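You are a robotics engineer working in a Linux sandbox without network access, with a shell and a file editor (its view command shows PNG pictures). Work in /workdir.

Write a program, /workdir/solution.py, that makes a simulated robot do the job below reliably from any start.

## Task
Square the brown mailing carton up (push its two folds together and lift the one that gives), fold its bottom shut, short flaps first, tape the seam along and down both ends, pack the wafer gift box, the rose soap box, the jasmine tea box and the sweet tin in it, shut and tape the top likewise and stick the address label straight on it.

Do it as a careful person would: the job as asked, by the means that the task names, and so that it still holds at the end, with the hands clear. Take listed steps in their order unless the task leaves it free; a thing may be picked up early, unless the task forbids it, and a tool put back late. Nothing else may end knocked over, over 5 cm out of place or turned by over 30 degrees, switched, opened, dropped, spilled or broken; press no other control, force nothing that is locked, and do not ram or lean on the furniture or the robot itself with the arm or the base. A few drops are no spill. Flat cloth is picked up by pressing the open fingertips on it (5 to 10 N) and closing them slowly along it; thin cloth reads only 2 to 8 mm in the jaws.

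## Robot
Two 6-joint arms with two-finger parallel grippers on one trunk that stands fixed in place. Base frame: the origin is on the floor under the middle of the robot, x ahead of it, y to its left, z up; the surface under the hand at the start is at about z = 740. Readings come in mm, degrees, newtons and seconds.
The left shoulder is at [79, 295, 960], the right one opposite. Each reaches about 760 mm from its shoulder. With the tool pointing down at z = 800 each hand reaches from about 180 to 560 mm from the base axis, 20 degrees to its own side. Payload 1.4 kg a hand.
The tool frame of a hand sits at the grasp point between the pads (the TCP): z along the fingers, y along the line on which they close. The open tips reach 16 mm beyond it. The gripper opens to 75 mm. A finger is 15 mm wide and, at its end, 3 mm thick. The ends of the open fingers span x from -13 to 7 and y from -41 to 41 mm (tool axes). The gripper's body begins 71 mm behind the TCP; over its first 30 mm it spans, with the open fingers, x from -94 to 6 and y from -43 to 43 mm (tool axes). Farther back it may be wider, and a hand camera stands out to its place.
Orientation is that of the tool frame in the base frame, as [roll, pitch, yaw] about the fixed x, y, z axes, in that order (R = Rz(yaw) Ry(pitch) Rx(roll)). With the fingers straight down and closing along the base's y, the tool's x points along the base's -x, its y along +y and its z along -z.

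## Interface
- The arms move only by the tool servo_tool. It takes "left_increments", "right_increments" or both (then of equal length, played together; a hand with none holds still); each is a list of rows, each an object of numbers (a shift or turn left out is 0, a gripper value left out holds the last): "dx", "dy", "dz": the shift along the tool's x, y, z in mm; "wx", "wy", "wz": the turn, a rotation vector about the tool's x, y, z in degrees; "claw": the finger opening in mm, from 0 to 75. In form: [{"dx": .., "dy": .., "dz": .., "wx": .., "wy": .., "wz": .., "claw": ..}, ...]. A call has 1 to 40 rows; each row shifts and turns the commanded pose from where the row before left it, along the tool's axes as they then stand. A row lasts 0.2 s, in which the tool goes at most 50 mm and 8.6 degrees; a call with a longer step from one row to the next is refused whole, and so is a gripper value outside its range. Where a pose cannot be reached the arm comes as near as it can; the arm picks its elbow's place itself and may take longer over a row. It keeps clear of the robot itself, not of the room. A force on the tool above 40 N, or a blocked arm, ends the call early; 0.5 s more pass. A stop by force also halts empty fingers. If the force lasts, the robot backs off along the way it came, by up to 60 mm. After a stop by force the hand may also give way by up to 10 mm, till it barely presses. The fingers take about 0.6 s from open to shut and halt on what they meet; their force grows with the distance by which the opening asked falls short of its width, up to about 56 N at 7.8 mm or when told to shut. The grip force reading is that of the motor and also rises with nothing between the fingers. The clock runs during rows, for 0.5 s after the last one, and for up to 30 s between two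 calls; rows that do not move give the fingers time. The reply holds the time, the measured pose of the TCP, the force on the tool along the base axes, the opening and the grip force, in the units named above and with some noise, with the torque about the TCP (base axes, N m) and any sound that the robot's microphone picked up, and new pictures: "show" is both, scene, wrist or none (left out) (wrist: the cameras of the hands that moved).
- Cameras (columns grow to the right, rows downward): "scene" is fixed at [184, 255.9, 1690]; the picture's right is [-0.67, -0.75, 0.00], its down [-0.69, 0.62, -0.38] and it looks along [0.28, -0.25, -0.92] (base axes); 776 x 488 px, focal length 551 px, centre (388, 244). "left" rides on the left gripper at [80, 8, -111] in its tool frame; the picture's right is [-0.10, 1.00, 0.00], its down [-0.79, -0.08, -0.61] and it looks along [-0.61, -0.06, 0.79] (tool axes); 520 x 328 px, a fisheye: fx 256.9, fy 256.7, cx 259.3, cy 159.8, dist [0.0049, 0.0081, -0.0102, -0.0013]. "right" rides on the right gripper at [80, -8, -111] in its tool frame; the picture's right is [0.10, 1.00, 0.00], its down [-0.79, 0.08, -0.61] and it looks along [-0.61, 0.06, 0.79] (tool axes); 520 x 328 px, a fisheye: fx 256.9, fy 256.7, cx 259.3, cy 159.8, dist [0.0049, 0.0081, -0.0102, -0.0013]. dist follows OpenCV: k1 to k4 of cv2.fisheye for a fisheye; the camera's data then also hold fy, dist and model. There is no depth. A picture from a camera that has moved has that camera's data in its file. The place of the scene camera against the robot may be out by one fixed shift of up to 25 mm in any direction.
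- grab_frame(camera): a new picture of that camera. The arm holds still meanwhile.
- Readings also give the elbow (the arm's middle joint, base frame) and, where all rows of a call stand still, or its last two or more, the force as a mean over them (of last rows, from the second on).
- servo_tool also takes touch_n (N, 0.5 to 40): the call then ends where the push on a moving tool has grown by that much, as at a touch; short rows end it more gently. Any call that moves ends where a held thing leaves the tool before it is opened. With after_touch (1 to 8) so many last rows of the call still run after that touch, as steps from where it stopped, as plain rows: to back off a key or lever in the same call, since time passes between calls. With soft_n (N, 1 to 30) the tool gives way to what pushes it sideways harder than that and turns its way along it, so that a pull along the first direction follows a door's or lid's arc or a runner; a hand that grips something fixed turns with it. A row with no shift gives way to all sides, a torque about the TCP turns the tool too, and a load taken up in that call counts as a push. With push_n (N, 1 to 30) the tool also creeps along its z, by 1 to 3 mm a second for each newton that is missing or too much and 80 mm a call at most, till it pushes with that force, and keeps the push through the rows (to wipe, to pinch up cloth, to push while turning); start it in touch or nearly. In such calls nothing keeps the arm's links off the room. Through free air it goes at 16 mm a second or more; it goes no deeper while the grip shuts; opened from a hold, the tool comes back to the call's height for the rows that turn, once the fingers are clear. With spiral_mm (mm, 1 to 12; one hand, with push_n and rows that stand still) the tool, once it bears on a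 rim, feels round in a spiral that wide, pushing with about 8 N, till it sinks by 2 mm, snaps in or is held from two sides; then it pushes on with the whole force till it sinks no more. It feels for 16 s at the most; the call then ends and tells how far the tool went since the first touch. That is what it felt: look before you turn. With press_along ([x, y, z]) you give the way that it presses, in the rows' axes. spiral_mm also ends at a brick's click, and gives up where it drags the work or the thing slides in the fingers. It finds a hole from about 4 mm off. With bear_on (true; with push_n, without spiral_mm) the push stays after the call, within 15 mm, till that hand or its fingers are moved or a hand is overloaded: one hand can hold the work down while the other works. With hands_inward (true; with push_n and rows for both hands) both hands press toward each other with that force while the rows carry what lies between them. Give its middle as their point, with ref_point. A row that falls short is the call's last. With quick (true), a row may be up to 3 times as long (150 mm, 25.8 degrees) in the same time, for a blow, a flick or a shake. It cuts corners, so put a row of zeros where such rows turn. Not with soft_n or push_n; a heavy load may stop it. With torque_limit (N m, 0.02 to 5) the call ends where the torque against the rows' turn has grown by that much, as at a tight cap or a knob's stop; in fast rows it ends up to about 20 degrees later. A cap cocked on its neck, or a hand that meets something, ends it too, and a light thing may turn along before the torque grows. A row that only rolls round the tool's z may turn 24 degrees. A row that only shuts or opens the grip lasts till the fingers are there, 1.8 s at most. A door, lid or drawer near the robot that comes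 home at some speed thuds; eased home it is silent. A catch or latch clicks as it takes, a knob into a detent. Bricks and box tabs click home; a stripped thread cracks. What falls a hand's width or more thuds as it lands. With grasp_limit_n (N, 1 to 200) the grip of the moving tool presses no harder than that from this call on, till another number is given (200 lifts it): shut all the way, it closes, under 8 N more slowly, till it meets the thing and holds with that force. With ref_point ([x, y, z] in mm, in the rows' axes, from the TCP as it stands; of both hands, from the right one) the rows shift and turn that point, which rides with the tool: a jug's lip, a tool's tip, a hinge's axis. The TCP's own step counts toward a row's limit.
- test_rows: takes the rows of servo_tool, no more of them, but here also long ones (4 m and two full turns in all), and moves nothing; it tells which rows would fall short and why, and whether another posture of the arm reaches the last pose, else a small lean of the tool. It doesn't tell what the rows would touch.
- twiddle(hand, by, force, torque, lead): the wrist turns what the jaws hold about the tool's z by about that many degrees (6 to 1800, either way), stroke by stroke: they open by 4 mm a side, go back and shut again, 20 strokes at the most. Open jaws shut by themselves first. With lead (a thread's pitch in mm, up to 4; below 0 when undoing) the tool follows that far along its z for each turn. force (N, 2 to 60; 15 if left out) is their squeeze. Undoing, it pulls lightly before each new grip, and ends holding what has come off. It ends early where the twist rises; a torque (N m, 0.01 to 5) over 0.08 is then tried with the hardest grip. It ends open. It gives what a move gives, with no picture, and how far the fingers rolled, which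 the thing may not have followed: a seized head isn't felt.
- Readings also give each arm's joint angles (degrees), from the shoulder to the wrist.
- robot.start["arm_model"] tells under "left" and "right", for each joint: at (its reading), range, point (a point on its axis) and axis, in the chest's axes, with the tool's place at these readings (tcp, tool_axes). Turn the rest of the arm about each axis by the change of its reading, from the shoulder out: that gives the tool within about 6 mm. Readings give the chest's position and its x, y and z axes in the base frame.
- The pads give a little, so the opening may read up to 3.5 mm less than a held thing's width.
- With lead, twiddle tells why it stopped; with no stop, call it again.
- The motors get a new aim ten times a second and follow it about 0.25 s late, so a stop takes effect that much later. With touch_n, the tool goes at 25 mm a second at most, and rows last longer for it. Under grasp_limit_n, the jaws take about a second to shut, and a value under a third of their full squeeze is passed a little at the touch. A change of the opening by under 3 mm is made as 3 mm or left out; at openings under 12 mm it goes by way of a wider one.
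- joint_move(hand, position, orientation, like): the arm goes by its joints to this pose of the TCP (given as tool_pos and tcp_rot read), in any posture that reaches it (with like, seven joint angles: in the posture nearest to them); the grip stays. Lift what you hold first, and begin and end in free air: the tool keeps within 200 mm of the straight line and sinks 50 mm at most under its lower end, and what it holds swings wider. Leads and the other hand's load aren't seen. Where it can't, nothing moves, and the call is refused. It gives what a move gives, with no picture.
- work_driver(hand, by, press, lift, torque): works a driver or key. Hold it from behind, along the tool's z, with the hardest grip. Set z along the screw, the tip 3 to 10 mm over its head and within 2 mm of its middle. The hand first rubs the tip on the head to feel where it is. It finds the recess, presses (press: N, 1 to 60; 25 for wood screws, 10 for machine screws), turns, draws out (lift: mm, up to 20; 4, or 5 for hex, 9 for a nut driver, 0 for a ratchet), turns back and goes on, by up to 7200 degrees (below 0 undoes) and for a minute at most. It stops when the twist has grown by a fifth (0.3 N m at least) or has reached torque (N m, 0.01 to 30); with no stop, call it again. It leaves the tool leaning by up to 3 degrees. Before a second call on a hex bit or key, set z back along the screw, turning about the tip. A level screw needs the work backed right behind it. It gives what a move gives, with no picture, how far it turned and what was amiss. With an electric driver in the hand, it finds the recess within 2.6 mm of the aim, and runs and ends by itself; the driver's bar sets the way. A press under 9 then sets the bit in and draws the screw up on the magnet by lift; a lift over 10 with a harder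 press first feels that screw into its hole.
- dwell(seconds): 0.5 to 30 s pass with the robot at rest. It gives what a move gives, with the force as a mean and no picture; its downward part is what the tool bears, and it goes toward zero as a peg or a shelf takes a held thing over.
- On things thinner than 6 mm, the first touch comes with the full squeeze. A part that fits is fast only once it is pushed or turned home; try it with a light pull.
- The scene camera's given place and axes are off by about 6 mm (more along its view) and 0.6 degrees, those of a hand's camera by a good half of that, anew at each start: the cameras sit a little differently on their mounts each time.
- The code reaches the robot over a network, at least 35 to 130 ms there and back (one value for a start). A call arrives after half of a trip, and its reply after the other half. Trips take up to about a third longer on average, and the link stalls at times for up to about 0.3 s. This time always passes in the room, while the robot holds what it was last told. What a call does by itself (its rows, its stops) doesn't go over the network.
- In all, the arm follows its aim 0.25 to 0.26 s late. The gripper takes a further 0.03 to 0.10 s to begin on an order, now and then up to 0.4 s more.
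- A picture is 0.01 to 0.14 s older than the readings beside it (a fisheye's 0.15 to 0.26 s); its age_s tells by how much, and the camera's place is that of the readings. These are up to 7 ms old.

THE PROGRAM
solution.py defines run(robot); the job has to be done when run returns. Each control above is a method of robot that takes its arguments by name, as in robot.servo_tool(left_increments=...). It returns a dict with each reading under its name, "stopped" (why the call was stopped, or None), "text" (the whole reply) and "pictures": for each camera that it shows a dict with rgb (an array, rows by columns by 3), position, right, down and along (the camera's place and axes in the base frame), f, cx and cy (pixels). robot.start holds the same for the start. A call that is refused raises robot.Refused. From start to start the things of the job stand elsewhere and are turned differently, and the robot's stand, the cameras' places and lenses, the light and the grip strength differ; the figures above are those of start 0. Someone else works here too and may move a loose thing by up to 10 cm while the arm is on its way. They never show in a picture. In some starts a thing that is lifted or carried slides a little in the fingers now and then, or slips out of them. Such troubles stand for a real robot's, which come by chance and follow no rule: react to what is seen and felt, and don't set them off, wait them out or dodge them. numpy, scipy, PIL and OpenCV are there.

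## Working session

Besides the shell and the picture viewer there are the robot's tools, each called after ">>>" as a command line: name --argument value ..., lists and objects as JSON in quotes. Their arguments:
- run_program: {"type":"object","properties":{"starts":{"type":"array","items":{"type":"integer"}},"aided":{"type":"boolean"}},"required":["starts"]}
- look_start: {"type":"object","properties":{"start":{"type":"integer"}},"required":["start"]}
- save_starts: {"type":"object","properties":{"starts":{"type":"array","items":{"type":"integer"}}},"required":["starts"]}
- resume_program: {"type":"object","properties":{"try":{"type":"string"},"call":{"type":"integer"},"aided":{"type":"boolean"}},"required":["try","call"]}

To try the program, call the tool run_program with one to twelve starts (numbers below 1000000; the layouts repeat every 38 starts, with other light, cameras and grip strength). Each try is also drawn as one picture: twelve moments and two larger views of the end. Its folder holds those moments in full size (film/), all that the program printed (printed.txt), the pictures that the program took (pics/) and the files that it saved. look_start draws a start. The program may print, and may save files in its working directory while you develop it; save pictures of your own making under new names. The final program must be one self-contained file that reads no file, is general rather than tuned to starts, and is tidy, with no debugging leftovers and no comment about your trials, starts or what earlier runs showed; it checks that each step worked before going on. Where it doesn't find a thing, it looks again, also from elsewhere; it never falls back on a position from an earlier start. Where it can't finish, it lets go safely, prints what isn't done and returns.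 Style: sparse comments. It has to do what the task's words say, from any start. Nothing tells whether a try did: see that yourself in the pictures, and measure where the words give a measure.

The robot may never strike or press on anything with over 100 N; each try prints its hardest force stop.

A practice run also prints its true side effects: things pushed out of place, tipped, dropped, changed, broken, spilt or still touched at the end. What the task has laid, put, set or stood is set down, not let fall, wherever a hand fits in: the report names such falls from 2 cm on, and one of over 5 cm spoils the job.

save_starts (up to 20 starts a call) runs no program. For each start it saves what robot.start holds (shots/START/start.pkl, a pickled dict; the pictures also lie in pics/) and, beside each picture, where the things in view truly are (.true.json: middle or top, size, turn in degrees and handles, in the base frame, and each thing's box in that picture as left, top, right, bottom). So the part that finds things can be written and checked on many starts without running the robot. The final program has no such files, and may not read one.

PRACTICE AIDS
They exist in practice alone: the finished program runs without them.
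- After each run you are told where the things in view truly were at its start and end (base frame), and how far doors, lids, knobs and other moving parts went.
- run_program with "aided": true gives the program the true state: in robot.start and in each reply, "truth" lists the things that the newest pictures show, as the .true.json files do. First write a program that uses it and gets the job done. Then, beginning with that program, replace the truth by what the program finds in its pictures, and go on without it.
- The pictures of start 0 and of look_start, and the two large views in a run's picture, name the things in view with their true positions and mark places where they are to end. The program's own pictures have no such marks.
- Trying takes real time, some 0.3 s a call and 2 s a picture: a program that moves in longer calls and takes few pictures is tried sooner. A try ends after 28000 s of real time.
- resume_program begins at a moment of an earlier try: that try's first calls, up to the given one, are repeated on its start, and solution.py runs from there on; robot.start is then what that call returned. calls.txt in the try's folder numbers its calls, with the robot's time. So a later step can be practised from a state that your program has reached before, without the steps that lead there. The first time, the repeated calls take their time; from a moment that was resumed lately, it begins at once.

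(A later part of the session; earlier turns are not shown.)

```bash
cd /workdir && cat src/carton.py
```

```text
# ---------------------------------------------------------------- making up the carton

WORK_YAW = 20
LOOSE = (8, 10, 10, 10, 10)
FOLDS = ((0, 0, 0, 0), (0, 85, 0, 85), (0, 85, 0, 0), (0, 0, 0, 85), (35, 88, 0, 88), (0, 88, 45, 88), (45, 88, 45, 88))
FLAT_MIDDLE = vec(0, -HALF_W, 0)


def shut_carton(end):
    """It is given better odds, since a tape's edges look like those of half-open flaps."""
    shape = carton_shape(end, (90,) * 4, (2, 6, 1, 6, 1))
    shape.odds = 1.6
    return shape


class Folder(Bench):
    """Erects the carton, folds its flaps and turns it."""

    flat_spot = None

    def find_spot(self):
        """A place within good reach of both hands where the carton can be turned round."""
        circle = rz(np.arange(0, 360, 15))[:, :, 0]

        def rate(p):
            room = min(self.elbow_room(p[None], "flat carton", *LIES) - 135, self.eyes.on_table(p + 90 * circle))
            stretch = max(norm(p[:2] - (60, 300)) - 545, 0)
            crowd = sum(self.room.gap(p[None], 135, self.room.solids.keys() - {name}) < 0 for name in GOODS)
            return np.interp(room, (-100, 0, 12, 35), (-400, 0, 12, 19)) - 3 * crowd - 0.12 * norm((p[:2] - (410, -50)) * (1, 0.6)) - 0.2 * stretch

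        x, y, _ = max(vec(*product(range(330, 500, 10), range(-260, 80, 10), [TABLE])), key=rate)
        self.spot = placed(x, y, np.interp(y, (-150, -80), (0, WORK_YAW)))

    def find_flat_spot(self):
        """A place for the flat carton where both hands get at its folds. The way there is kept free."""
        F = self.eyes.places["flat carton"]
        things = {name: self.footprint(name, T) for name, T in self.eyes.places.items() if name != "flat carton"}

        def needed(G):
            return [block(G, (-30, -325, -50), (100, 210, 50))] + [
                block(blend(F, G, s), (-127, -255, -50), (127, 105, 50)) for s in (0.5, 1)]

        def cost(G):
            blocks = needed(G)
            gaps = {name: min(block_gap(b, points).min() for b in blocks) for name, points in things.items()}
            overhang = -self.eyes.on_table(apply(G, [(-75, 125, 0), (-75, -275, 0)]))
            overlap = max(0, overhang, 5 - gaps["feeder"], 5 - gaps.get("leaflet", 5))
            return (norm((apply(G, FLAT_MIDDLE) - (405, -70, TABLE)) * (1, 0.6, 1)) + 3 * abs(heading(G))
                    + 30 * sum(gaps[name] < 0 for name in GOODS) + 20 * overlap)

        grid = product(range(315, 481, 15), range(-310, 31, 20), (0, -8, 8, -16))
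        self.flat_spot = min((placed(*p) @ pose(-FLAT_MIDDLE) for p in grid), key=cost)
        if cost(F) < cost(self.flat_spot) + 45:
            self.flat_spot = F
        behind_carton = block(pose(self.spot[:3, 3]), (0, -65, -50), (180, 55, 50))
        self.reserved = needed(self.flat_spot) + [behind_carton]

    def slide_flat(self):
        """Drags the flat carton to its place under the fingertips."""
        arms = self.arms

        def paths(option):
            x, (y, spread), leans = option
            ways = {}
            for h, lean in zip(HANDS, leans):
                T = blend(F, self.flat_spot, np.linspace(0, 1, 6)) @ tips(FLAT_MIDDLE + (x, y + spread * SIDE[h], 10), down(0, lean, -20 * SIDE[h]))
                way = (T[-1] - T[0])[:3, 3]
                way /= max(norm(way), 10)
                ways[h] = np.array([raised(T[0], 45), raised(T[0], 6), pressing(h, T[0], -5 * UP),
                                    *(pressing(h, shifted(P, 7 * way), 2.5 * way - 5 * UP) for P in T),
                                    pressing(h, T[-1], -4 * UP), raised(T[-1], 45)])
            return ways

        for _ in range(4):
            self.park(*HANDS)
            F = self.look("flat carton")
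            if near(F @ pose(FLAT_MIDDLE), self.flat_spot @ pose(FLAT_MIDDLE), 12, 4):
                return
            ways = paths(choose(product((0, 40, 80, -40, 105), ((0, 95), (60, 95), (-60, 95), (90, 70)), ((8, 8), (25, 25), (18, -5))),
                                lambda o: arms.ease_both(paths(o), ("table", "flat carton"), 0), "slide the carton"))
            for h in HANDS:
                arms.travel(h, ways[h][0], claw=0)
            for part in (np.s_[1:3], np.s_[3:-2], np.s_[-2:]):
                arms.move({h: ways[h][part] for h in HANDS}, speed=60, rest=1)
            self.note("flat carton", self.flat_spot)
        self.park(*HANDS)
        self.look("flat carton")

    def packing_spot(self):
        """The work spot, with the carton's long side facing the right shoulder."""
        x, y = self.spot[:2, 3]
        return placed(x, y, atan(y + 300, x - 60) - 3)

    def carton(self, *shapes):
        """Looks at the carton with the hands out of the way."""
        self.note("carton", self.eyes.places["carton"], *shapes)
        self.park(*HANDS)
        return self.look("carton")

    def let_go(self):
        """Leaves room for flaps that spring up."""
        if "carton" in self.eyes.places and self.eyes.shapes["carton"].angles[1] > 70:
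            self.room.solids["carton"] += carton_shape(self.eyes.shapes["carton"].end, FOLDS[-1]).blocks(self.eyes.places["carton"])
        super().let_go()

    def flaps(self, end):
        """How far the far, left, near and right flaps are folded in."""
        shape = self.eyes.shapes["carton"]
        self.carton(shape, shut_carton(end), *(carton_shape(end, a, LOOSE, shape.angles[0]) for a in FOLDS))
        return self.eyes.shapes["carton"].angles[1:]

    def square_up(self):
        """The carton only gives if the fingertips push level with its creases, so the jaws are opened to suit."""
        arms = self.arms
        fold = {LEFT: HALF_L, RIGHT: -HALF_L - 2 * HALF_W}
        crease = {LEFT: 3.5, RIGHT: 8.0}
        level = dict.fromkeys(HANDS, 0.0)
        slide = np.clip(self.flat_spot[1, 3] + 230, 0, 70)

        def opening(h, style):
            return max(crease[h] / sin(style[1]) - 6, 0)

        def finger(h, style, inward, z=0, angle=0):
            (x, roll, lean), r, late = style, opening(h, style) / 2 + 3, max(angle - 30, 0) / 60
            inward, roll = inward + SIDE[h] * slide * late, roll + (38 - roll) * late
            if h == RIGHT:
                inward, z = inward + 2 * HALF_W * (1 - cos(angle)), z + 2 * HALF_W * sin(angle) - angle / 6
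            elif late:
                z += 4
            at = (x, fold[h] - SIDE[h] * (inward - r * cos(roll)), level[h] + z + r * sin(roll))
            return F @ tips(at, down(0, lean * late, -SIDE[h] * roll))

        def pushing(h, inward, angle, force):
            T = finger(h, style[h], inward, 0, angle)
            return pressing(h, T, -SIDE[h] * force * F[:3, 1] - 2 * UP * (angle <= 30 * (h == LEFT)))

        def rate(h, style):
            poses = [finger(h, style, -14), finger(h, style, 5), finger(h, style, 0, 0, 90)]
            room = arms.ease(h, poses, ("table", "flat carton"), opening(h, style), other=False)
            return min(room, 8) - 0.1 * abs(style[1] - 22) - 0.05 * abs(style[2])

        def styles(x):
            return {h: max(product([x], (16, 22, 30), (0, 15, -15)), key=lambda s: rate(h, s)) for h in HANDS}

        def span():
            return (arms.at(LEFT) - arms.at(RIGHT))[:3, 3] @ F[:3, 1]

        if "carton" in self.eyes.places:
            return True
        for _ in range(4):
            F = planned = self.eyes.places["flat carton"]
            style = choose(map(styles, (0, 15, -15, 30, -30)), lambda s: min(rate(h, s[h]) for h in HANDS), "get at the folds", 4)
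            for h in HANDS:
                arms.travel(h, finger(h, style[h], -14, 60), claw=opening(h, style[h]), rest=1)
            F = self.look("flat carton")
            if near(F, planned, 15, 5) and all(near(arms.aim[h], finger(h, style[h], -14, 60), 40, 10) for h in HANDS):
                break
        arms.move({h: [finger(h, style[h], -14, z) for z in (50, 12)] for h in HANDS})
        arms.move({h: pressing(h, finger(h, style[h], -14, -2), -3 * UP) for h in HANDS}, speed=40, rest=1)
        level = {h: (arms.at(h) - finger(h, style[h], 0))[2, 3] for h in HANDS}
        arms.move({h: [pushing(h, 0, 0, 0), pushing(h, 10, 0, 2)] for h in HANDS}, speed=40, rest=1)
        flat = span()
        arms.move({h: [pushing(h, 5, a, n) for a, n in ((10, 5), (22, 9), (30, 13))] for h in HANDS}, speed=70, rest=1)
        print('level', level, 'gave', flat - span())
        if flat - span() < 21:
            arms.move({h: [pushing(h, 0, 0, 0), finger(h, style[h], -14, 60)] for h in HANDS}, speed=70)
            raise Trouble("the carton did not give")
        arms.move({h: [pushing(h, 3, a, n) for a, n in ((45, 8), (60, 5), (75, 4), (90, 3))] for h in HANDS}, speed=70)
        self.forget("flat carton")
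        self.reserved = []
        self.note("carton", F @ pose((0, -slide, 0)), carton_shape("lying"))
        self.break_creases(style[RIGHT][0], style[RIGHT][2], level[RIGHT])

    def break_creases(self, x, lean, level):
        """Presses the opened carton over the other way, so that it springs back to square."""
        arms, F = self.arms, self.eyes.places["carton"]

        def corner(angle, force, above=0):
            roll = np.interp(angle, (90, 135), (35, 14))
            y = -HALF_L - 2 * HALF_W * cos(angle) + 38 - 24 * cos(roll)
            z = level + 2 * BOARD + 2 * HALF_W * sin(angle) - 22 * sin(roll) + above
            return pressing(RIGHT, F @ tips((x, y, z), down(0, lean, roll)), force * (0.25 * sin(angle) ** 4 * F[:3, 1] - UP))

        arms.go(RIGHT, corner(88, 0, 8), claw=44, speed=60, rest=1)
        arms.go(RIGHT, [corner(90, 5), corner(94, 11)], speed=60)
        arms.go(LEFT, shifted(arms.at(LEFT), F[:3, :3] @ vec(0, 45, 50)), speed=80)
        self.note("carton", F, carton_shape("lying", shear=10))
        self.park(LEFT)
        arms.go(RIGHT, [corner(a, n) for a, n in ((108, 11), (122, 10), (135, 9))], speed=70, rest=20)
        arms.go(RIGHT, [corner(a, n) for a, n in ((128, 5), (115, 4), (100, 2), (90, 0))] + [corner(85, 0, 45)], speed=90)
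        self.note("carton", F, carton_shape("lying", leeway=(15, 1, 1, 1, 1)))

    def stand_up(self, end):
        """Takes the lying carton by its upper near flap, and stands it on its far end at the work spot."""
        arms, F = self.arms, self.carton()
        lying, standing = self.eyes.shapes["carton"], carton_shape(end, leeway=(15, 3, 3, 3, 3))
        if lying.end == end:
            return True
        heel = vec(RIM[end] - WALL / 2, 0, 0)
        spot = self.spot if end == "bottom" else self.packing_spot()
        upright = spot @ pose((-OUT_W, 0, 0), ry(90)) @ pose(-heel)
        shear = lying.angles[0]

        def pinch(body, bend, slant, y, out=0):
            z = vec(cos(slant), sin(slant), 0)
            hinge = body @ pose((-WALL / 2, y + 2 * HALF_W * sin(shear), 2 * HALF_W * cos(shear) + 1.5 * BOARD), ry(bend))
            return hinge @ pose((-58 - out, 0, 0), axes(z, np.sign(slant) * np.cross(z, UP)))

        def path(steep, slant, y):
            first, last = pinch(F, steep, slant, y), pinch(upright, 0, slant, y)
            poses = []
            for s, lift in zip((0, 0.15, 0.3, 0.5, 0.7, 0.85, 1), (15, 15, 20, 30, 35, 35, 35)):
                bend = max(steep - 90 * s, 3)
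                yaw = s * wrap(heading(spot) - heading(F))
                T = pinch(F @ pose(UP * lift, rz(yaw)) @ about(heel, ry(90 * s)), bend, slant, y)
                T[:2, 3] = blend(first, last, s)[:2, 3]
                poses.append(T)
            return poses + [last]

        def entry(steep, slant, y):
            T = pose(pinch(F, 0, slant, y)[:3, 3], pinch(F, steep, slant, y)[:3, :3])
            return [shifted(T, F[:3, :3] @ vec(x, 0, z)) for x, z in ((-40, 70), (-40, 16), (-3, 12))]

        def leave(steep, slant, y):
            return pose(pinch(upright, -2, slant, y, 42)[:3, 3], pinch(upright, -30, slant, y)[:3, :3])

        def rate(option):
            y, steep, slant, hand = option
            way = steep, -SIDE[hand] * slant, y
            return arms.ease(hand, entry(*way) + path(*way) + [leave(*way)], ("carton",), 60, other=False)

        y, steep, slant, hand = choose(product((0, -20, 20), (25, 35, 45), (45, 32, 58), (RIGHT, LEFT)), rate, "stand the carton up", 4)
        way = steep, -SIDE[hand] * slant, y
        self.make_way(hand, entry(*way) + path(*way))
        arms.travel(hand, entry(*way)[0], claw=60)
        arms.go(hand, entry(*way)[1:], speed=70)
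        if not 0.8 < arms.grip(hand, 0) < 9:
            arms.go(hand, entry(*way)[::-1], claw=60, speed=70)
            raise Trouble("the flap is not in the fingers")
        self.note("carton", F, lying, standing)
        arms.go(hand, path(*way)[:-1], speed=120, turn=25)
        arms.go(hand, path(*way)[-1], speed=40, rest=1)
        arms.grip(hand, 55)
        arms.go(hand, leave(*way), speed=120)
        self.note("carton", spot, standing, lying)

    def fold_short(self, end):
        """Both hands pinch the short flaps to square the carton, then push them far enough in that they stay level."""
        arms, S = self.arms, self.eyes.places["carton"]
        hinge, deepest = RIM[end] - BOARD, 148 if end == "bottom" else 140
        shear = self.eyes.shapes["carton"].angles[0]

        def finger(h, lean, angle, opening, frame=self.spot, shear=0):
            roll, r = np.interp(angle, (0, 45), (0, 20)), 50
            out = BOARD / 2 + np.interp(opening, (0, 8), (0, BOARD / 2))
            at = (-28, SIDE[h] * (HALF_L - r * sin(angle) + out * cos(angle)) - 28 * sin(shear), hinge + r * cos(angle) + out * sin(angle))
            return frame @ tips(at, down(shear, lean, -SIDE[h] * roll)) @ pose((0, -SIDE[h] * opening / 2, 0))

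        def folding(h, angle, force):
            return pressing(h, finger(h, lean, angle, 30), force * (self.spot[:3, :3] @ vec(0, -SIDE[h] * cos(angle), -sin(angle))))

        def above(h, lean):
            return raised(finger(h, lean + 20 * (end == "bottom"), 0, 0, S, shear), 44)

        def rate(lean):
            return arms.ease_both({h: np.array([above(h, lean)] + [finger(h, lean, a, 30) for a in (0, 30, 60, 90, deepest)])
                                   for h in HANDS}, ("carton",), 30)

        lean = choose((10, 15, 20, 25, 30, 0), rate, "fold the short flaps")
        for h in (RIGHT, LEFT):
            arms.travel(h, above(h, lean), claw=70)
        arms.move({h: finger(h, lean, 0, 0, S, shear) for h in HANDS}, speed=100)
        arms.move(dict(arms.aim), claw=0)
        arms.move({h: finger(h, lean, 0, 0) for h in HANDS}, speed=70, rest=1)
        self.note("carton", self.spot, carton_shape(end, (0, 85, 0, 85), LOOSE))
        arms.move({h: finger(h, lean, 0, 20) for h in HANDS}, claw=30, rest=2)
        stages = (8, 4), (18, 8), (35, 9), (60, 8), (90, 7), (115, 7), (135, 7), (deepest, 7)
        arms.move({h: [folding(h, *stage) for stage in stages] for h in HANDS}, speed=50, rest=40)
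        arms.move({h: [finger(h, lean, 100, 30), raised(finger(h, lean + 20, 60, 30), 80)] for h in HANDS}, speed=120)

    def fold_long(self, end):
        """The long flaps jam on short ones that stand proud, so the right hand keeps those down till the left one
        has turned the far flap well over them. The left hand then steadies the carton, and ends holding both flaps."""
        arms, S = self.arms, self.eyes.places["carton"]
        far, close = (min(a, 58) * (a > 10) for a in self.eyes.shapes["carton"].angles[1::2])
        along = {LEFT: 85, RIGHT: 35}

        def finger(h, angle, roll, opening, r=54, inward=0, downward=0, lean=50):
            x, z = HALF_W - r * sin(angle) + BOARD * cos(angle), RIM[end] + r * cos(angle) + BOARD * sin(angle)
            T = S @ pose((SIDE[h] * x, along[h], z), ry(-roll)) @ tips((-SIDE[h] * opening / 2, 0, 6), down(-90 * SIDE[h], lean))
            return pressing(h, T, S[:3, :3] @ vec(-SIDE[h] * inward, -SIDE[h] * 0.3 * inward, -downward))

        def folding(h, angle, roll, opening, r, force=9):
            return finger(h, angle, roll, opening, r, force * cos(angle), force * sin(angle))

        def twisting(lean, angle, inward=0, downward=4.5):
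            T = finger(LEFT, angle, angle, BOARD, 52, inward, 0, lean)
            return pressing(LEFT, T, -downward * UP, apply(inv(T) @ S, (0, 60, RIM[end])))

        def astride(h, opening, force):
            T = shifted(finger(h, 90, 0, opening, HALF_W - opening / 2), -15 * S[:3, 1])
            return [raised(T, 16), pressing(h, T, -force * UP)]

        def pushing(lean, far, aim, force, lag=0, opening=30):
            r, way = np.interp(aim, (30, 50, 90), (54, 50, 42)), aim - 0.6 * lag
            return {LEFT: twisting(lean, far, force * cos(way), 1.5),
                    RIGHT: finger(RIGHT, aim, 15, opening, r, force * cos(way), force * sin(way))}

        def push_flat(angle):
            """A flap that stalls is caught on a short flap or on the left finger; the far flap goes down or up to free it."""
            force, lag, stalls = 8.5 - angle / 12, 0, 0
            while angle < 68:
                aim, last = min(angle + 25, 90), angle
                arms.move(pushing(lean, 60 if stalls % 2 and angle < 42 else 46, aim, force, lag), speed=70, turn=25)
                angle = max(atan(tip(RIGHT, 17)[0] - shift() + HALF_W, tip(RIGHT, 17)[2]) + 6, 0)
                print('   near flap', int(angle), round(force), stalls, int(shift()))
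                force, lag = min(force + 0.1 * (aim - angle), 13), np.clip(aim - angle, 0, 25)
                stalls += angle < last + 8
                if stalls > 4:
                    raise Trouble("the long flaps jam")
            for far, opening in ((50, 30), (60, 14)):
                arms.move(pushing(lean, far, 90, 10, 0, opening), claw={RIGHT: opening}, speed=70, turn=25)

        def holding(roll):
            return S @ tips([(-32, 0, RIM[end] + 100), (-46, 0, RIM[end] - 14)], down(0, vec(25, 14), roll))

        def rate(option):
            lean, roll = option
            stages = [{LEFT: np.array([twisting(lean, a, 0, 0) for a in (0, 45)]), RIGHT: holding(roll)}]
            return min(arms.ease_both(poses, ("carton",), 30) for poses in stages + [pushing(lean, 55, a, 8) for a in (25, 60, 90)])

        def tip(h, y=0):
            return apply(inv(S) @ arms.at(h), (-2, y, 16)) - RIM[end] * UP

        def shift():
            return tip(LEFT)[0] + 57 * arms.at(LEFT)[2, 1] - HALF_W

        lean, roll = choose(product((66, 62, 57, 52), (0, 5)), rate, "fold the long flaps", 2)
        pinch, hold = twisting(lean, far, 0, 0), holding(roll)
        arms.travel(LEFT, pinch @ pose(-50 * UP), claw=50 - far / 4)
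        arms.go(LEFT, pinch, speed=80)
        if not 0.8 < arms.grip(LEFT, 0) < 9:
            raise Trouble("the flap is not in the fingers")
        if max(far, close) < 35:
            arms.go(LEFT, twisting(lean, 0, 0, 0), speed=60, turn=25)
            arms.travel(RIGHT, hold[0], claw=75)
            arms.go(RIGHT, hold[1], speed=120)
            arms.go(LEFT, [twisting(lean, a) for a in (5, 20, 33, 45)], speed=60, turn=25)
            arms.go(RIGHT, hold[0], speed=150)
        else:
            arms.go(LEFT, twisting(lean, 45, 0, 1), speed=60, turn=25)
        arms.travel(RIGHT, raised(finger(RIGHT, 0, 15, BOARD), 45), claw=50)
        arms.go(RIGHT, finger(RIGHT, 0, 15, BOARD), speed=100)
        arms.go(RIGHT, [finger(RIGHT, a, 15, 30) for a in (0, close)], claw=30, speed=30)
        push_flat(close)
        offset = shift() - tip(RIGHT)[0]
        pic('scene')
        arms.go(LEFT, [folding(LEFT, 62, 50, 32, 54, 7), folding(LEFT, 71, 20, 32, 53, 10)], claw=32, speed=80)
        arms.go(LEFT, [folding(LEFT, 78, 0, 42, 53, 12), folding(LEFT, 88, 0, 42, 53, 13)], claw=42, speed=60, rest=10)
        pic('scene')
        print('   shifted', tip(RIGHT)[0] + offset)
        S, level = S @ pose((np.clip(tip(RIGHT)[0] + offset, -20, 10), 0, 0)), tip(RIGHT, 9)[2]
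        arms.go(RIGHT, raised(finger(RIGHT, 90, 15, 14, 42), 14), speed=100)
        arms.go(RIGHT, astride(RIGHT, 26, 12), claw=26, speed=80, rest=5)
        proud = tip(RIGHT)[2] - level
        print('   proud', proud)
        pic('scene')
        arms.go(LEFT, [raised(finger(LEFT, 90, 0, 42), 8), *astride(LEFT, 36, 14)], claw=36, speed=80, rest=3)
        away = astride(RIGHT, 26, 0)[0]
        arms.go(RIGHT, [away, shifted(away, S[:3, :3] @ vec(0, -70, 50))], speed=100)
        pic('scene')
        self.note("carton", S, shut_carton(end))
        if abs(tip(LEFT)[2] - 7) > 13 or proud > 7:
            raise Trouble("the long flaps are not down")

    def squeeze(self, middles, leans, half, force, roll, wide=0, hover=70):
        """Both hands' paths for pressing on opposite walls while the middle between them moves."""
        paths = {}
        for h in HANDS:
            def finger(k, out=0):
                return middles[k] @ tips((0, SIDE[h] * (half + 3 + out), 0), down(0, leans[h][k], -SIDE[h] * roll))

            pressed = [pressing(h, finger(k), -SIDE[h] * force * T[:3, 1]) for k, T in enumerate(middles)]
            paths[h] = np.array([raised(finger(0, 20 + wide), hover), finger(0, 20 + wide), finger(0, 3), *pressed,
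                                 finger(-1, 20), raised(finger(-1, 30), 25)])
        return paths

    def carry(self, paths):
        for h in HANDS:
            self.arms.travel(h, paths[h][0], claw=0)
        self.arms.move({h: p[1] for h, p in paths.items()}, speed=120)
        self.arms.move({h: p[2:-2] for h, p in paths.items()}, speed=70, turn=30, rest=1)
        self.arms.move({h: p[-2:] for h, p in paths.items()}, speed=120)

    def turn(self, yaw):
        """Turns the carton at the work spot till it heads that way. A squeeze sets it square to the fingers."""
        for _ in range(8):
            S, shape = self.carton(), self.eyes.shapes["carton"]
            height = min(RIM[shape.end] - 30, 135)
            roll, hover = (22, 70) if shape.angles[1] > 70 else (35, 115)
            wanted = wrap(yaw - heading(S) - 30) + 30
            if abs(wanted) < 12 and near(S, self.spot, 35, 360):
                self.note("carton", S @ pose(R=rz(180 * (cos(yaw) < 0))))
                return True

            def stroke(option):
                _, line, first, last, half, lean = option
                lines = np.linspace(first, last, 8)
                middles = pose(np.linspace(S[:3, 3], self.spot[:3, 3], 8) + height * UP, rz(lines))
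                leans = {h: lean[h == RIGHT] - 0.45 * SIDE[h] * lines for h in HANDS}
                return self.squeeze(middles, leans, half, 7, roll, (half + 25) / cos(first - line) - half - 25, hover)

            options = set()
            for quarter, limit, lean in product(range(4), (46, 40, 34, 28, 18), ((8, 8), (15, 25), (25, 15), (30, 38))):
                line = wrap(heading(S) + 90 * quarter)
                first, last = np.clip((line, line + wanted), -limit, limit)
                miss = abs(line + wanted - last)
                if abs(first - line) < (36 if quarter % 2 else 28) and miss < max(abs(wanted) - 10, 8):
                    options.add((miss + 0.1 * abs(line) + sum(lean), line, first, last, OUT_W if quarter % 2 else OUT_L, lean))
            option = choose(sorted(options), lambda o: self.arms.ease_both(stroke(o), ("carton",), 0), "turn the carton", 3)
            self.carry(stroke(option))
            self.note("carton", pose(self.spot[:3, 3], rz(option[3] - option[1]) @ S[:3, :3]))
        raise Trouble("the carton will not turn")

    def tip_over(self):
        """Lifts the carton by the near top corners of its ends, so that it swings, and lays it on its far side."""
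        self.carton()
        if self.eyes.shapes["carton"].end != "bottom":
            return True
        self.turn(WORK_YAW)
        S = self.eyes.places["carton"]
        outcomes = carton_shape("tipped"), carton_shape("top"), shut_carton("bottom")
        pivot, edge = vec(-56, 0, 146), vec(OUT_W, 0, 0)
        tilts, lifts = vec(0, 8, 20, 35, 50, 62, 75, 90), (0, 3, 6, 10, 10, 2, 0, 0)

        def swing(option):
            leans, yaw, back = option
            goal = pose(self.spot[:3, 3], rz(yaw)) @ pose((-back, 0, 0))
            middles = [blend(S, goal, min(tilt / 50, 1)) @ pose(apply(about(edge, ry(tilt)), pivot) + lift * UP)
                       for tilt, lift in zip(tilts, lifts)]
            leans = dict.fromkeys(HANDS, np.interp(tilts, (0, 50, 90), leans))
            return self.squeeze(middles, leans, OUT_L, 9, 28), goal @ pose((OUT_W + HALF_TUBE, 0, 0))

        paths, lying = swing(choose(product(((30, -10, 0), (25, 0, 10), (20, 10, 20)), (15, 0, -15, -30), (170,)),
                                    lambda o: self.arms.ease_both(swing(o)[0], ("carton",), 0), "turn the carton over"))
        self.note("carton", S, *outcomes[::-1])
        self.carry(paths)
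        self.note("carton", lying, *outcomes)
```

```bash
cd /workdir && cat src/eyes.py; cat dev.py; cat ed.py
```

```text
# ---------------------------------------------------------------- seeing

class Eyes:
    """Finds the things in the pictures, and learns from them how the cameras and the arms are truly set."""

    def __init__(self, robot, arms):
        self.robot, self.arms = robot, arms
        self.gain = dict.fromkeys(("scene", *HANDS), np.ones(3))
        self.askew = dict.fromkeys(("scene", *HANDS), pose())
        self.places, self.shapes, self.doubts = {}, dict(SHAPES), {}
        self.table = vec((-100, -900), (1100, -900), (1100, 900), (-100, 900))

    def view(self, camera, reading=None):
        reading = reading or self.arms.reading
        if camera not in reading["pictures"]:
            reading["pictures"][camera] = self.robot.grab_frame(camera=camera)["pictures"][camera]
        view = View(reading["pictures"][camera], self.gain[camera])
        view.camera = camera
        if camera in HANDS:
            view.motors = solve(camera, read_pose(reading, camera))[0]
            view.given = inv(read_pose(reading, camera)) @ view.given
        view.T = self.camera_pose(view)
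        view.hide_part(BEAM)
        for hand in HANDS:
            T, half = self.arms.at(hand, reading), reading[hand + "_opening"] / 2
            if hand != camera:
                view.hide_balls(*arm_balls(hand, solve(hand, T)[0], hand_balls(hand, 2 * half)))
                continue
            finger = [*product((-16, 5), (half, half + 8), (17,)), *product((-90, 0), (half, half + 30), (-45, -72))]
            hulls = finger, finger * vec(1, -1, 1), list(product((-94, 0), (-47, 0, 47), (-63, -150)))
            view.clear *= 1 - view.silhouette(apply(T, corners) for corners in hulls)
        return view

    def camera_pose(self, view):
        holder = self.arms.truly(view.camera, view.motors) if view.camera in HANDS else pose()
        return holder @ view.given @ self.askew[view.camera]

    def others(self, name):
        return [(part, T @ P) for other, T in self.places.items() if other != name for shape in [self.shapes[other]]
                for part, P in zip(shape.parts, shape.arrange(shape.angles))]

    def refine(self, name, shape, views, guess):
        def frame(x):
            return guess @ pose((x[0], x[1], 0), rz(x[2]))

        x, count, share = fit(views, shape.parts, lambda x: frame(x) @ shape.arrange(x[3:]), (0, 0, 0, *shape.angles),
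                              (30, 30, np.ptp(shape.yaws) / 8, *shape.leeway), others=self.others(name))
        colour = self.colour_score(shape, views, frame(x)[None])[0]
        share *= np.clip(min(count / 24, colour / 15), 0, 1)
        if name in LIES and "carton" in self.places:
            corners = apply(inv(self.places["carton"]) @ frame(x), shape.corners)
            share *= (np.abs(corners[:, :2]) > (HALF_W - 8, HALF_L - 8)).any(1).all()
        merit = float(share) ** 2 * count * shape.odds
        if name == "carton":
            merit *= self.card_covered(views, shape.parts, frame(x) @ shape.arrange(x[3:])) ** 8
        return dict(T=frame(x), shape=shape, angles=x[3:], count=count, colour=colour, share=share, merit=merit)

    def card_covered(self, views, parts, poses):
        """By how many the brown pixels outnumber the others where these parts would show."""
        hulls = [apply(T, part.corners) for part, T in zip(parts, poses)]
        brown = [(2 * np.maximum(v.likeness("card"), v.likeness("tape")) - 1) * v.clear * v.silhouette(hulls) for v in views]
        return max(sum(float(b.sum()) for b in brown), 1)

    def colour_score(self, shape, views, poses, thinning=1):
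        return sum(view.evidence(colour, apply(poses, points[::thinning])).sum(1) for view in views for colour, points in shape.probes)

    def candidates(self, name, shape, views, near, spread):
        """The poses at which the thing's colours fit the pictures best."""
        step = max(7, np.ptp(shape.outline, axis=0).min() / 12)
        colour, points = shape.probes[0]
        middle = points.mean(0) * (1, 1, 0)
        grid = np.mgrid[-spread:spread:step, -spread:spread:step, 0:1].reshape(3, -1).T + apply(near, middle)
        grid = grid[self.on_table(grid[:, None]) > -60]
        ring = rz(vec(0, 90, 180, 270)) @ vec(1.6 * step, 0, points[:, 2].mean())
        score = sum(view.evidence(colour, grid[:, None] + ring).sum(1) for view in views)
        yaws = np.arange(*shape.yaws, min(12, 3000 / np.ptp(shape.outline, axis=0).max())) + heading(near) * (name == "carton")
        poses = (pose(grid[np.argsort(-score)[:shape.doubt], None], rz(yaws)) @ pose(-middle)).reshape(-1, 4, 4)
        for thinning, keep in ((5, 1500), (1, 400)):
            poses = poses[np.argsort(-self.colour_score(shape, views, poses, thinning))[:keep]]
        picked = []
        for T in poses:
            if len(picked) < 6 and all(np.any(np.greater(apart(T, P), (3 * step, 30))) for P in picked):
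                picked.append(T)
        return picked

    def locate(self, name, views, guess=None):
        """Tries the guess first, then its surroundings; with no guess, the whole table. Of shapes in doubt, the best wins."""
        shapes = self.doubts.get(name) or [self.shapes[name]]
        tries = [] if guess is None else [self.refine(name, shape, views, guess) for shape in shapes]
        if not any(t["share"] > 0.7 for t in tries):
            for shape in shapes:
                for T in self.candidates(name, shape, views, *((placed(550, 0, 0), 720) if guess is None else (guess, 140))):
                    tries.append(self.refine(name, shape, views, T))
                    if tries[-1]["share"] > 0.7:
                        break
        found = max(tries, key=lambda t: t["merit"])
        print('  ',name,[(t['count'],round(float(t['share']),2),int(t['colour']),shapes.index(t['shape'])) for t in sorted(tries,key=lambda t:-t["merit"])[:3]],np.int_(found['T'][:2,3]),int(heading(found['T'])),np.int_(found['angles']))
        if found["share"] < 0.42:
            return None
        self.places[name], self.shapes[name], self.doubts[name] = found["T"], found["shape"], None
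        self.shapes[name].angles = found["angles"]
        return found

    def learn_mounts(self, readings):
        parts, poses = finger_shape()
        for hand in HANDS:
            views = [View(r["pictures"][hand]) for r in readings]
            given = inv(read_pose(readings[0], hand)) @ views[0].T
            for view in views:
                view.T = given
            x = fit(views, parts, lambda x: poses, (0, 0, 0), (4, 4, 4), cameras=lambda x: [given @ pose(x)] * len(views))[0]
            self.askew[hand] = pose(x)

    def learn_colours(self, views):
        """Balances each camera so that the flat carton has the same brown in all of them."""
        points = apply(self.places["flat carton"], list(product(range(-100, 101, 20), range(-230, 81, 20), [10])))
        for camera in self.gain:
            seen = np.vstack([sample(v.rgb, v.project(points))[v.evidence("card", points) > 0.3]
                              for v in views if v.camera == camera])
            if len(seen) > 10:
                gain = self.gain[camera] * vec(0.72, 0.564, 0.396) / np.median(seen, 0)
                self.gain[camera] = np.clip(gain / gain.mean(), 0.85, 1.15) * np.clip(gain.mean(), 0.8, 1.8)

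    def learn_flaws(self, views, reaches):
        """Fits the joints' zero errors, the cameras' errors and the things' places to all the views at once.
        The tool is known to be read well where it stood at the start."""
        names, askew, places = list(self.places), dict(self.askew), dict(self.places)
        flaws = self.arms.flaws
        home = {h: solve(h, read_pose(self.robot.start, h))[0] for h in HANDS}

        def cameras(x):
            self.askew["scene"] = pose(x[:3], turned(x[3:6]))
            for hand, v in zip(HANDS, x[6:36].reshape(2, 15)):
                self.askew[hand] = pose(askew[hand][:3, 3], turned(v[:3]))
                flaws[hand] = pose((0, 0, 0), turned(v[3:6])), v[9:]
                miss = (self.arms.truly(hand, home[hand]) - chain(hand, home[hand])[0])[:3, 3]
                flaws[hand] = shifted(flaws[hand][0], v[6:9] - miss), v[9:]
            return [self.camera_pose(view) for view in views]

        def place(x):
            for name, v in zip(names, x[36:].reshape(-1, 3)):
                self.places[name] = places[name] @ pose((v[0], v[1], 0), rz(v[2]))
            return np.vstack([self.places[n] @ self.shapes[n].arrange(self.shapes[n].angles) for n in names])

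        usual = [0, 0, 0, 0, -0.7, 0, 2, 0, 1, 0, 0.5, 0, 0, 0, 0]
        leeway = [0.5, 0.5, 0.5, 0.5, 1, 0.1, 5, 5, 5, 0.5, 1.3, 1.3, 6, 1.3, 7]
        x, _, share = fit(views, [p for n in names for p in self.shapes[n].parts], place,
                          [0] * 6 + usual * 2 + [0, 0, 0] * len(names),
                          [20] * 3 + [1] * 3 + leeway * 2 + [60, 60, 10] * len(names), reaches, cameras)
        cameras(x)
        place(x)
        return share

    def learn_table(self, views):
        grid = np.moveaxis(np.mgrid[0:1100:5, -800:800:5, TABLE:TABLE + 1][..., 0], 0, -1)
        votes = sum(view.evidence("table", grid) for view in views)
        patches, _ = ndimage.label(ndimage.binary_opening(votes > 0.5, iterations=3))
        sizes = np.bincount(patches.ravel())
        green = grid[(patches > 0) & (sizes[patches] > 0.1 * sizes[1:].max())]
        covered = apply(self.places["flat carton"], list(product((-110, 110), (-240, 90), [0])))
        self.table = cv2.convexHull(np.float32(np.vstack([green, covered])[:, :2]))[:, 0]

    def on_table(self, points):
        """How far within the table's edge the outermost of the points lies."""
        inward = unit(np.roll(self.table, -1, 0) - self.table)[:, ::-1] * (-1, 1)
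        return (points[..., :2] @ inward.T - (self.table * inward).sum(1)).min((-1, -2))
import pickle,json,glob,os,sys
from mont import mont
from rd import rd
for _f in open('/workdir/order.txt').read().split():
    exec(compile(open(f'/workdir/src/{_f}.py').read(),f'src/{_f}.py','exec'))
np.set_printoptions(precision=1,suppress=True,linewidth=170)
def box_edges(c,size,yaw):
    P=np.array([[x,y,z] for x in(-1,1) for y in(-1,1) for z in(-1,1)])*np.array(size)/2
    P=P@rz(yaw).T+c
    return [(P[i],P[j]) for i in range(8) for j in range(i) if bin(i^j).count('1')==1]
def draw(v,edges,scale=2,img=None,col=(255,0,255),T=None):
    if img is None: img=cv2.resize(v.rgb[...,::-1],None,fx=scale,fy=scale,interpolation=cv2.INTER_CUBIC)
    for a,b in edges:
        p=(v.project(np.linspace(a,b,12),T)+0.5)*scale-0.5
        cv2.polylines(img,[np.round(np.clip(p,-1e4,1e4)*16).astype(np.int32)],False,col,1,cv2.LINE_AA,4)
    return img
def truth0(s):
    T={}
    for c in ['scene','left','right']:
        for t in json.load(open(f'/workdir/shots/{s%38}/pics/000_{c}.true.json'))['things']: T[t['name']]=t
    return T
def load(run):
    return pickle.load(open(rd(run)+'/log.pkl','rb'))
def rectify(v,F,x0,x1,y0,y1,k=3,grid=20):
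    xs=np.arange(x0,x1,1/k); ys=np.arange(y1,y0,-1/k)
    X,Y=np.meshgrid(xs,ys); p=v.project(apply(F,np.stack([X,Y,0*X],-1))).astype(np.float32)
    im=cv2.remap(np.uint8(np.clip(v.rgb[...,::-1]*255,0,255)),p[...,0],p[...,1],cv2.INTER_CUBIC)
    if grid:
        for x in range(int(np.ceil(x0/grid))*grid,x1,grid):
            for y in range(int(np.ceil(y0/grid))*grid,y1,grid): cv2.circle(im,(int((x-x0)*k),int((y1-y)*k)),1,(255,255,0),-1)
            cv2.putText(im,str(x),(int((x-x0)*k)-8,10),0,.35,(255,255,0))
        for y in range(int(np.ceil(y0/grid))*grid,y1,grid): cv2.putText(im,str(y),(0,int((y1-y)*k)+4),0,.35,(255,255,0))
    return im
def overlay(v,parts,poses,edges=None,scale=2,others=()):
    im=np.uint8(np.clip(v.rgb[...,::-1]*255*(0.75+0.25*v.clear[...,None])+(1-v.clear[...,None])*vec(40,0,0),0,255))
    im=cv2.resize(im,None,fx=scale,fy=scale,interpolation=cv2.INTER_CUBIC)
    E=visible_edges(v,parts,poses,others)
    for p,o in zip(v.pixels(E[3]),E[5]): cv2.circle(im,tuple(np.int32(((p+.5)*scale-.5)*16)),20,(255,0,255) if o else (255,255,0),-1,cv2.LINE_AA,4)
    if edges is not None:
        for p in v.pixels(edges[3]): cv2.circle(im,tuple(np.int32(((p+.5)*scale-.5)*16)),14,(0,255,0),-1,cv2.LINE_AA,4)
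    return im
LAY=pickle.load(open('/workdir/layouts.pkl','rb'))
def bare(s=None):
    class F: start=pickle.load(open('/workdir/shots/0/start.pkl','rb'))
    a=Arms(F,Room())
    if s is not None: a.room.solids.update({n:SHAPES[n].blocks(T) for n,T in LAY[s].items() if n not in('table','flat carton')})
    return a
def job_at(run,k):
    """Job with the state at call k, and that moment's views."""
    L=load(run); n=max(i for i in range(k+1) if L[i] and 'left_tool_pos' in L[i]); r=dict(L[n]); r['pictures']=dict(r.get('pictures') or {})
    for x in L[n+1:]:
        if 'left_tool_pos' in x: break
        r['pictures'].update(x['pictures'])
    class R: start=r
    j=Job(R); st=L[k]['state']
    for n,o in dict(job=j,arms=j.arms,room=j.room,eyes=j.eyes).items(): o.__dict__.update(st.get(n,{}))
    j.eyes.shapes.update({n:LIES[n][i] for n,i in st.get('lies',{}).items()})
    if st.get('shape'):
        (a,kw),an=st['shape']; j.eyes.shapes['carton']=carton_shape(*a,**kw); j.eyes.shapes['carton'].angles=an
    return j,{c:j.eyes.view(c) for c in r['pictures']}
def gaps(j,h,n=4):
    b=j.arms.balls(h); G=[(float(g.min()),name,int(g.argmin())) for name,S in j.room.solids.items() for g in [np.min([block_gap(x,b[0])-b[1] for x in S],0)]]
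    return [(round(g),name,i) for g,name,i in sorted(G)[:n]], np.int_(solve(h,j.arms.at(h))[0])
def true_carton(L,k,S):
    for i in sorted(range(len(L)),key=lambda i:abs(i-k-.4)):
        for t in (L[i] or {}).get('truth') or []:
            if L[i].get('pictures') and t['name'].endswith('carton inside'):
                return placed(*t['top'][:2],heading(S)+wrap(t['yaw']+90-heading(S),180))
def fingers(run,calls,hands=HANDS,z0=0):
    L=load(run); j=job_at(run,calls[0])[0]
    for k in calls:
        if 'left_tool_pos' not in L[k]: continue
        S=L[k]['state']['eyes']['places']['carton']; C=true_carton(L,k,S)
        for h in hands:
            T=inv(C)@j.arms.at(h,L[k]); o=L[k][h+'_opening']/2+2
            print(k,h[0],'tips',apply(T,(-2,o,16))-UP*z0,apply(T,(-2,-o,16))-UP*z0,'y',np.int_(100*T[:3,1]),'z',np.int_(100*T[:3,2]),'carton off',(inv(S)@C)[:2,3])
def surveyed(run):
    L=load(run); j,V=job_at(run,5); return j,[V['scene']]+[j.eyes.view(h,r) for r in L[1:5] for h in HANDS]
def tipsof(run,ks,end):
    L=load(run); j=job_at(run,ks[0])[0]; S=j.eyes.places['carton']
    for k in ks:
        def tip(h,s): return np.int_(np.round(apply(inv(S)@j.arms.at(h,L[k]),(-2,s*(L[k][h+'_opening']/2+2),16))-UP*RIM[end]))
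        if 't' in L[k]: print(k,'L',tip(LEFT,1),tip(LEFT,-1),'R',tip(RIGHT,1),tip(RIGHT,-1),'F',*[np.int_(S[:3,:3].T@L[k][h+'_contact_force']) for h in HANDS])
        else: print(k,*['%s=%d'%(''.join(w[0] for w in t['name'].split()[3:]),t['now']) for t in L[k]['truth'] if 'now' in t and end in t['name']])
def why(s,hand,poses,skip=(),opening=None):
    poses=np.reshape(poses,(-1,4,4)); q=solve(hand,poses)[0]; m,sp=s.motors(hand,poses); k=int(np.argmin(sp)); b=s.balls(hand,q,opening)
    G={n:np.min([block_gap(x,b[0])-b[1] for x in S],0) for n,S in s.room.solids.items() if not n.startswith(tuple(skip)) and S}
    r=s.balls(hand,m,opening); G['read']=np.min([block_gap(x,r[0])-r[1] for x in s.room.solids['robot']],0)+2
    N=sorted(G,key=lambda n:G[n].min())[:2]
    return 'spare %.0f at %d %s;'%(sp[k],k,np.int_(m[k]))+''.join(' %s %.0f at %s;'%(n,G[n].min(),np.int_(np.unravel_index(G[n].argmin(),G[n].shape))) for n in N)+' other %.0f'%balls_gap(b,s.balls(OTHER[hand])).min()
def sub(f,a,b):
    f='/workdir/src/'+f+'.py'; s=open(f).read(); assert s.count(a)==1,(f,a,s.count(a)); open(f,'w').write(s.replace(a,b))
def swap(f,name,new):
    """replace the def/class called name"""
    import re
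    f='/workdir/src/'+f+'.py'; L=open(f).read().split('\n')
    I=[i for i,l in enumerate(L) if re.match(r' {0,4}(def|class) %s\b'%name,l)]; assert len(I)==1,(name,I); i=I[0]
    ind=len(L[i])-len(L[i].lstrip()); k=i+1
    while k<len(L) and (not L[k].strip() or len(L[k])-len(L[k].lstrip())>ind): k+=1
    while not L[k-1].strip(): k-=1
    L[i:k]=new.strip('\n').split('\n') if new else []; open(f,'w').write('\n'.join(L))
```

```bash
cd /workdir && cat src/dbg.py | head -80; cat s.sh o.sh tr.sh; sh tr.sh 076 200
```

```text
import pickle,builtins,base64,traceback,time,copy
_out=open('out.txt','w')
def print(*a): builtins.print(*a,file=_out,flush=True)
np.set_printoptions(precision=1,suppress=True,linewidth=170)
STATE=None
TRUTH={}
def short(n): return n.replace('brown mailing carton','c')
class Proxy:
    def __init__(s,r):
        s.r=r; s.start=r.start; s.Refused=r.Refused; s.log=[]; s.job=None; s.quiet=False
    def snap(s):
        j=s.job
        if j is None: return None
        return copy.deepcopy({n:{k:v for k,v in o.__dict__.items() if k not in('robot','room','arms','eyes','reading','shapes','doubts','take_stock','glance','survey')} for n,o in parts(j).items()}|dict(lies={n:LIES[n].index(j.eyes.shapes[n]) for n in LIES},doubts=[n for n in LIES if len(j.eyes.doubts.get(n) or ())>1],shape=(j.eyes.shapes['carton'].made,j.eyes.shapes['carton'].angles) if 'carton' in j.eyes.shapes else None))
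    def note(s,r):
        s.log.append(dict(r))
        if r.get('pictures') and r.get('truth'):
            f={short(t['name']):t for t in r['truth']}; TRUTH.update(f)
            for t in f.values(): t['call']=len(s.log)-1
            print('    T',' '.join('%s=%d'%(''.join(w[0] for w in n.split()[1:]),t['now']) for n,t in sorted(f.items()) if 'now' in t),*['%s %s %s %s;'%(n[:8],np.int_(t.get('centre',t.get('top'))),t.get('yaw'),t.get('tilt','')) for n,t in f.items() if n in WATCH])
    def __getattr__(s,name):
        def call(**k):
            if s.log and s.log[-1] is not None: s.log[-1].setdefault('state',s.snap())
            r=getattr(s.r,name)(**k)
            if name=='servo_tool':
                st=[f.name for f in traceback.extract_stack() if f.name not in('call','send','move','go','run','main','<lambda>','attempt')][-2:]
                for h in HANDS:
                    if h+'_increments' in k:
                        print('#%d'%len(s.log),'/'.join(st),h[0],'t',r['t'],np.int_(np.round(r[h+'_tool_pos'])),'e',np.int_(np.round(vec(*r[h+'_tool_pos'])-s.job.arms.aim[h][:3,3])),'F',vec(*(r.get(h+'_mean force') or r[h+'_contact_force'])),'op',r[h+'_opening'])
            extra=[l[:220] for l in r['text'].split('\n') if l and not l.startswith(('left_','right_','chest','t:','left joints','right joints','stops so far')) and 'png' not in l]
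            if extra: print('  TEXT',extra)
            s.note(r); gun_report(s.job,r)
            return r
        return call
WATCH=['c inside']
def parts(j): return dict(job=j,**{n:getattr(j,n) for n in('arms','room','eyes') if hasattr(j,n)})
def mark(name):
    P.log[-1]['state']=P.snap(); print('=== %s at call %d%s'%(name,len(P.log)-1,'' if 't' in P.log[-1] else ' (no readings)'))
def pic(*cams):
    for c in cams: P.grab_frame(camera=c)
def run(robot):
    global P
    P=Proxy(robot)
    st=pickle.loads(base64.b64decode(STATE)) if STATE else None
    if st: P.log=[None]*st['n']; P.start=dict(st['reading'],**robot.start); TRUTH.update(st['truth'])
    P.note(P.start)
    j=P.job=Job(P)
    if st:
        for n,o in parts(j).items(): o.__dict__.update(st['state'].get(n,{}))
        j.eyes.shapes.update({n:LIES[n][i] for n,i in st['state'].get('lies',{}).items()}); j.eyes.doubts.update({n:LIES[n] for n in LIES if n in st['state'].get('doubts',()) or n not in j.eyes.places})
        if st['state'].get('shape'):
            (a,k),an=st['state']['shape']; j.eyes.shapes['carton']=carton_shape(*a,**k); j.eyes.shapes['carton'].angles=an
    try: main(j)
    except Exception: print(traceback.format_exc()[-1500:])
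    finally:
        mark('end'); pickle.dump(P.log,open('log.pkl','wb'))
VERB=[False]; LOUD=[]
_ease=Arms.ease
def ease(s,hand,poses,skip=(),opening=None,other=True):
    v=_ease(s,hand,poses,skip,opening,other)
    if VERB[0] and np.ndim(v)==0:
        q,sp=solve(hand,np.reshape(poses,(-1,4,4))); k=int(np.argmin(sp)); b=s.balls(hand,q,opening)
        G={n:np.min([block_gap(x,b[0])-b[1] for x in S],0) for n,S in s.room.solids.items() if n not in skip and S}
        n=min(G,key=lambda n:G[n].min())
        print('      ease %s %.0f: spare %.0f at %d %s; %s %.0f at %s; other %.0f'%(hand,v,sp[k],k,np.int_(q[k]),n,G[n].min(),np.int_(np.unravel_index(G[n].argmin(),G[n].shape)),balls_gap(b,s.balls(OTHER[hand])).min() if other else 999))
    return v
Arms.ease=ease
_choose=choose
def choose(options,rate,what,enough=6):
    t=time.time(); R=[]
    def r(o): R.append((rate(o),o)); return R[-1][0]
    VERB[0]=what in LOUD
    try: return _choose(options,r,what,enough)
    finally:
        sc,ch=max(R,key=lambda p:p[0],default=(-99,None))
        f=lambda c:'T(%d,%d,%d,%d)'%(*c[:3,3],heading(c)) if isinstance(c,np.ndarray) and c.shape==(4,4) else '('+' '.join(map(f,c))+')' if isinstance(c,(tuple,list)) else str(c)
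        print('   chose',what,'%.1f'%sc,f(ch)[:100],'(%d, %.1fs)'%(len(R),time.time()-t))
        if sc<0 and R: VERB[0]=True; rate(ch)
        VERB[0]=False
# s.sh RUN.START from to [width]
sh /workdir/o.sh $1 ${4:-150} | awk -v a=$2 -v b=$3 '/^#[0-9]/{n=substr($1,2)+0} n>=a&&n<=b' | sed 's/ \(rose\|wafer\|jasmine\|sweet\) [a-z]* *\[[^;]*;\?//g'
cat $(python3 /workdir/rd.py $1)/out.txt | grep -v "TEXT \['taken'\]" | sed 's/<module>.//; s/np.float64//g' | cut -c1-${2:-190}
for d in runs/$1_start*; do echo "## $d: $(grep -c '^=== .* done' $d/out.txt) steps, $(grep '^=== end' $d/out.txt)"; grep -E "TROUBLE|Error|Traceback" $d/out.txt | cut -c1-${2:-170}; done
## runs/076_start20: 16 steps, === end at call 1000
=== TROUBLE in seal: the gun slipped out of the fingers [tack/travel] at call 170
=== TROUBLE in seal: the right hand cannot reach its place [fold_long/travel] at call 319
=== TROUBLE in seal: the tape did not take [tack] at call 685
## runs/076_start23: 16 steps, === end at call 576
## runs/076_start26: 16 steps, === end at call 627
## runs/076_start28: 16 steps, === end at call 665
## runs/076_start3: 4 steps, === end at call 262 (no readings)
=== TROUBLE in seal: stopped in row 2 (right hand): the force on the tool passed its limit at 43 N (the readings are from after the stop); the commanded pose is now the measured one [bring/pick/settle
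=== TROUBLE in seal: stopped in row 4 (right hand): the force on the tool passed its limit at 40 N (the readings are from after the stop); the commanded pose is now the measured one [bring/pick/settle
=== TROUBLE in seal: a pose was out of reach [bring/pick/settle] at call 192
=== TROUBLE in seal: stopped in row 2 (right hand): the force on the tool passed its limit at 41 N (the readings are from after the stop); the commanded pose is now the measured one [bring/pick/settle
=== TROUBLE in seal: stopped in row 2 (right hand): the force on the tool passed its limit at 46 N (the readings are from after the stop); the commanded pose is now the measured one [bring/pick/settle
=== TROUBLE in seal: stopped in row 2 (right hand): the force on the tool passed its limit at 47 N (the readings are from after the stop); the commanded pose is now the measured one [bring/pick/settle
=== TROUBLE in seal: no room or reach to move the gun [bring] at call 262 (no readings)
## runs/076_start30: 16 steps, === end at call 618
## runs/076_start31: 16 steps, === end at call 639
## runs/076_start32: 16 steps, === end at call 632
## runs/076_start36: 16 steps, === end at call 656
## runs/076_start7: 16 steps, === end at call 755
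```

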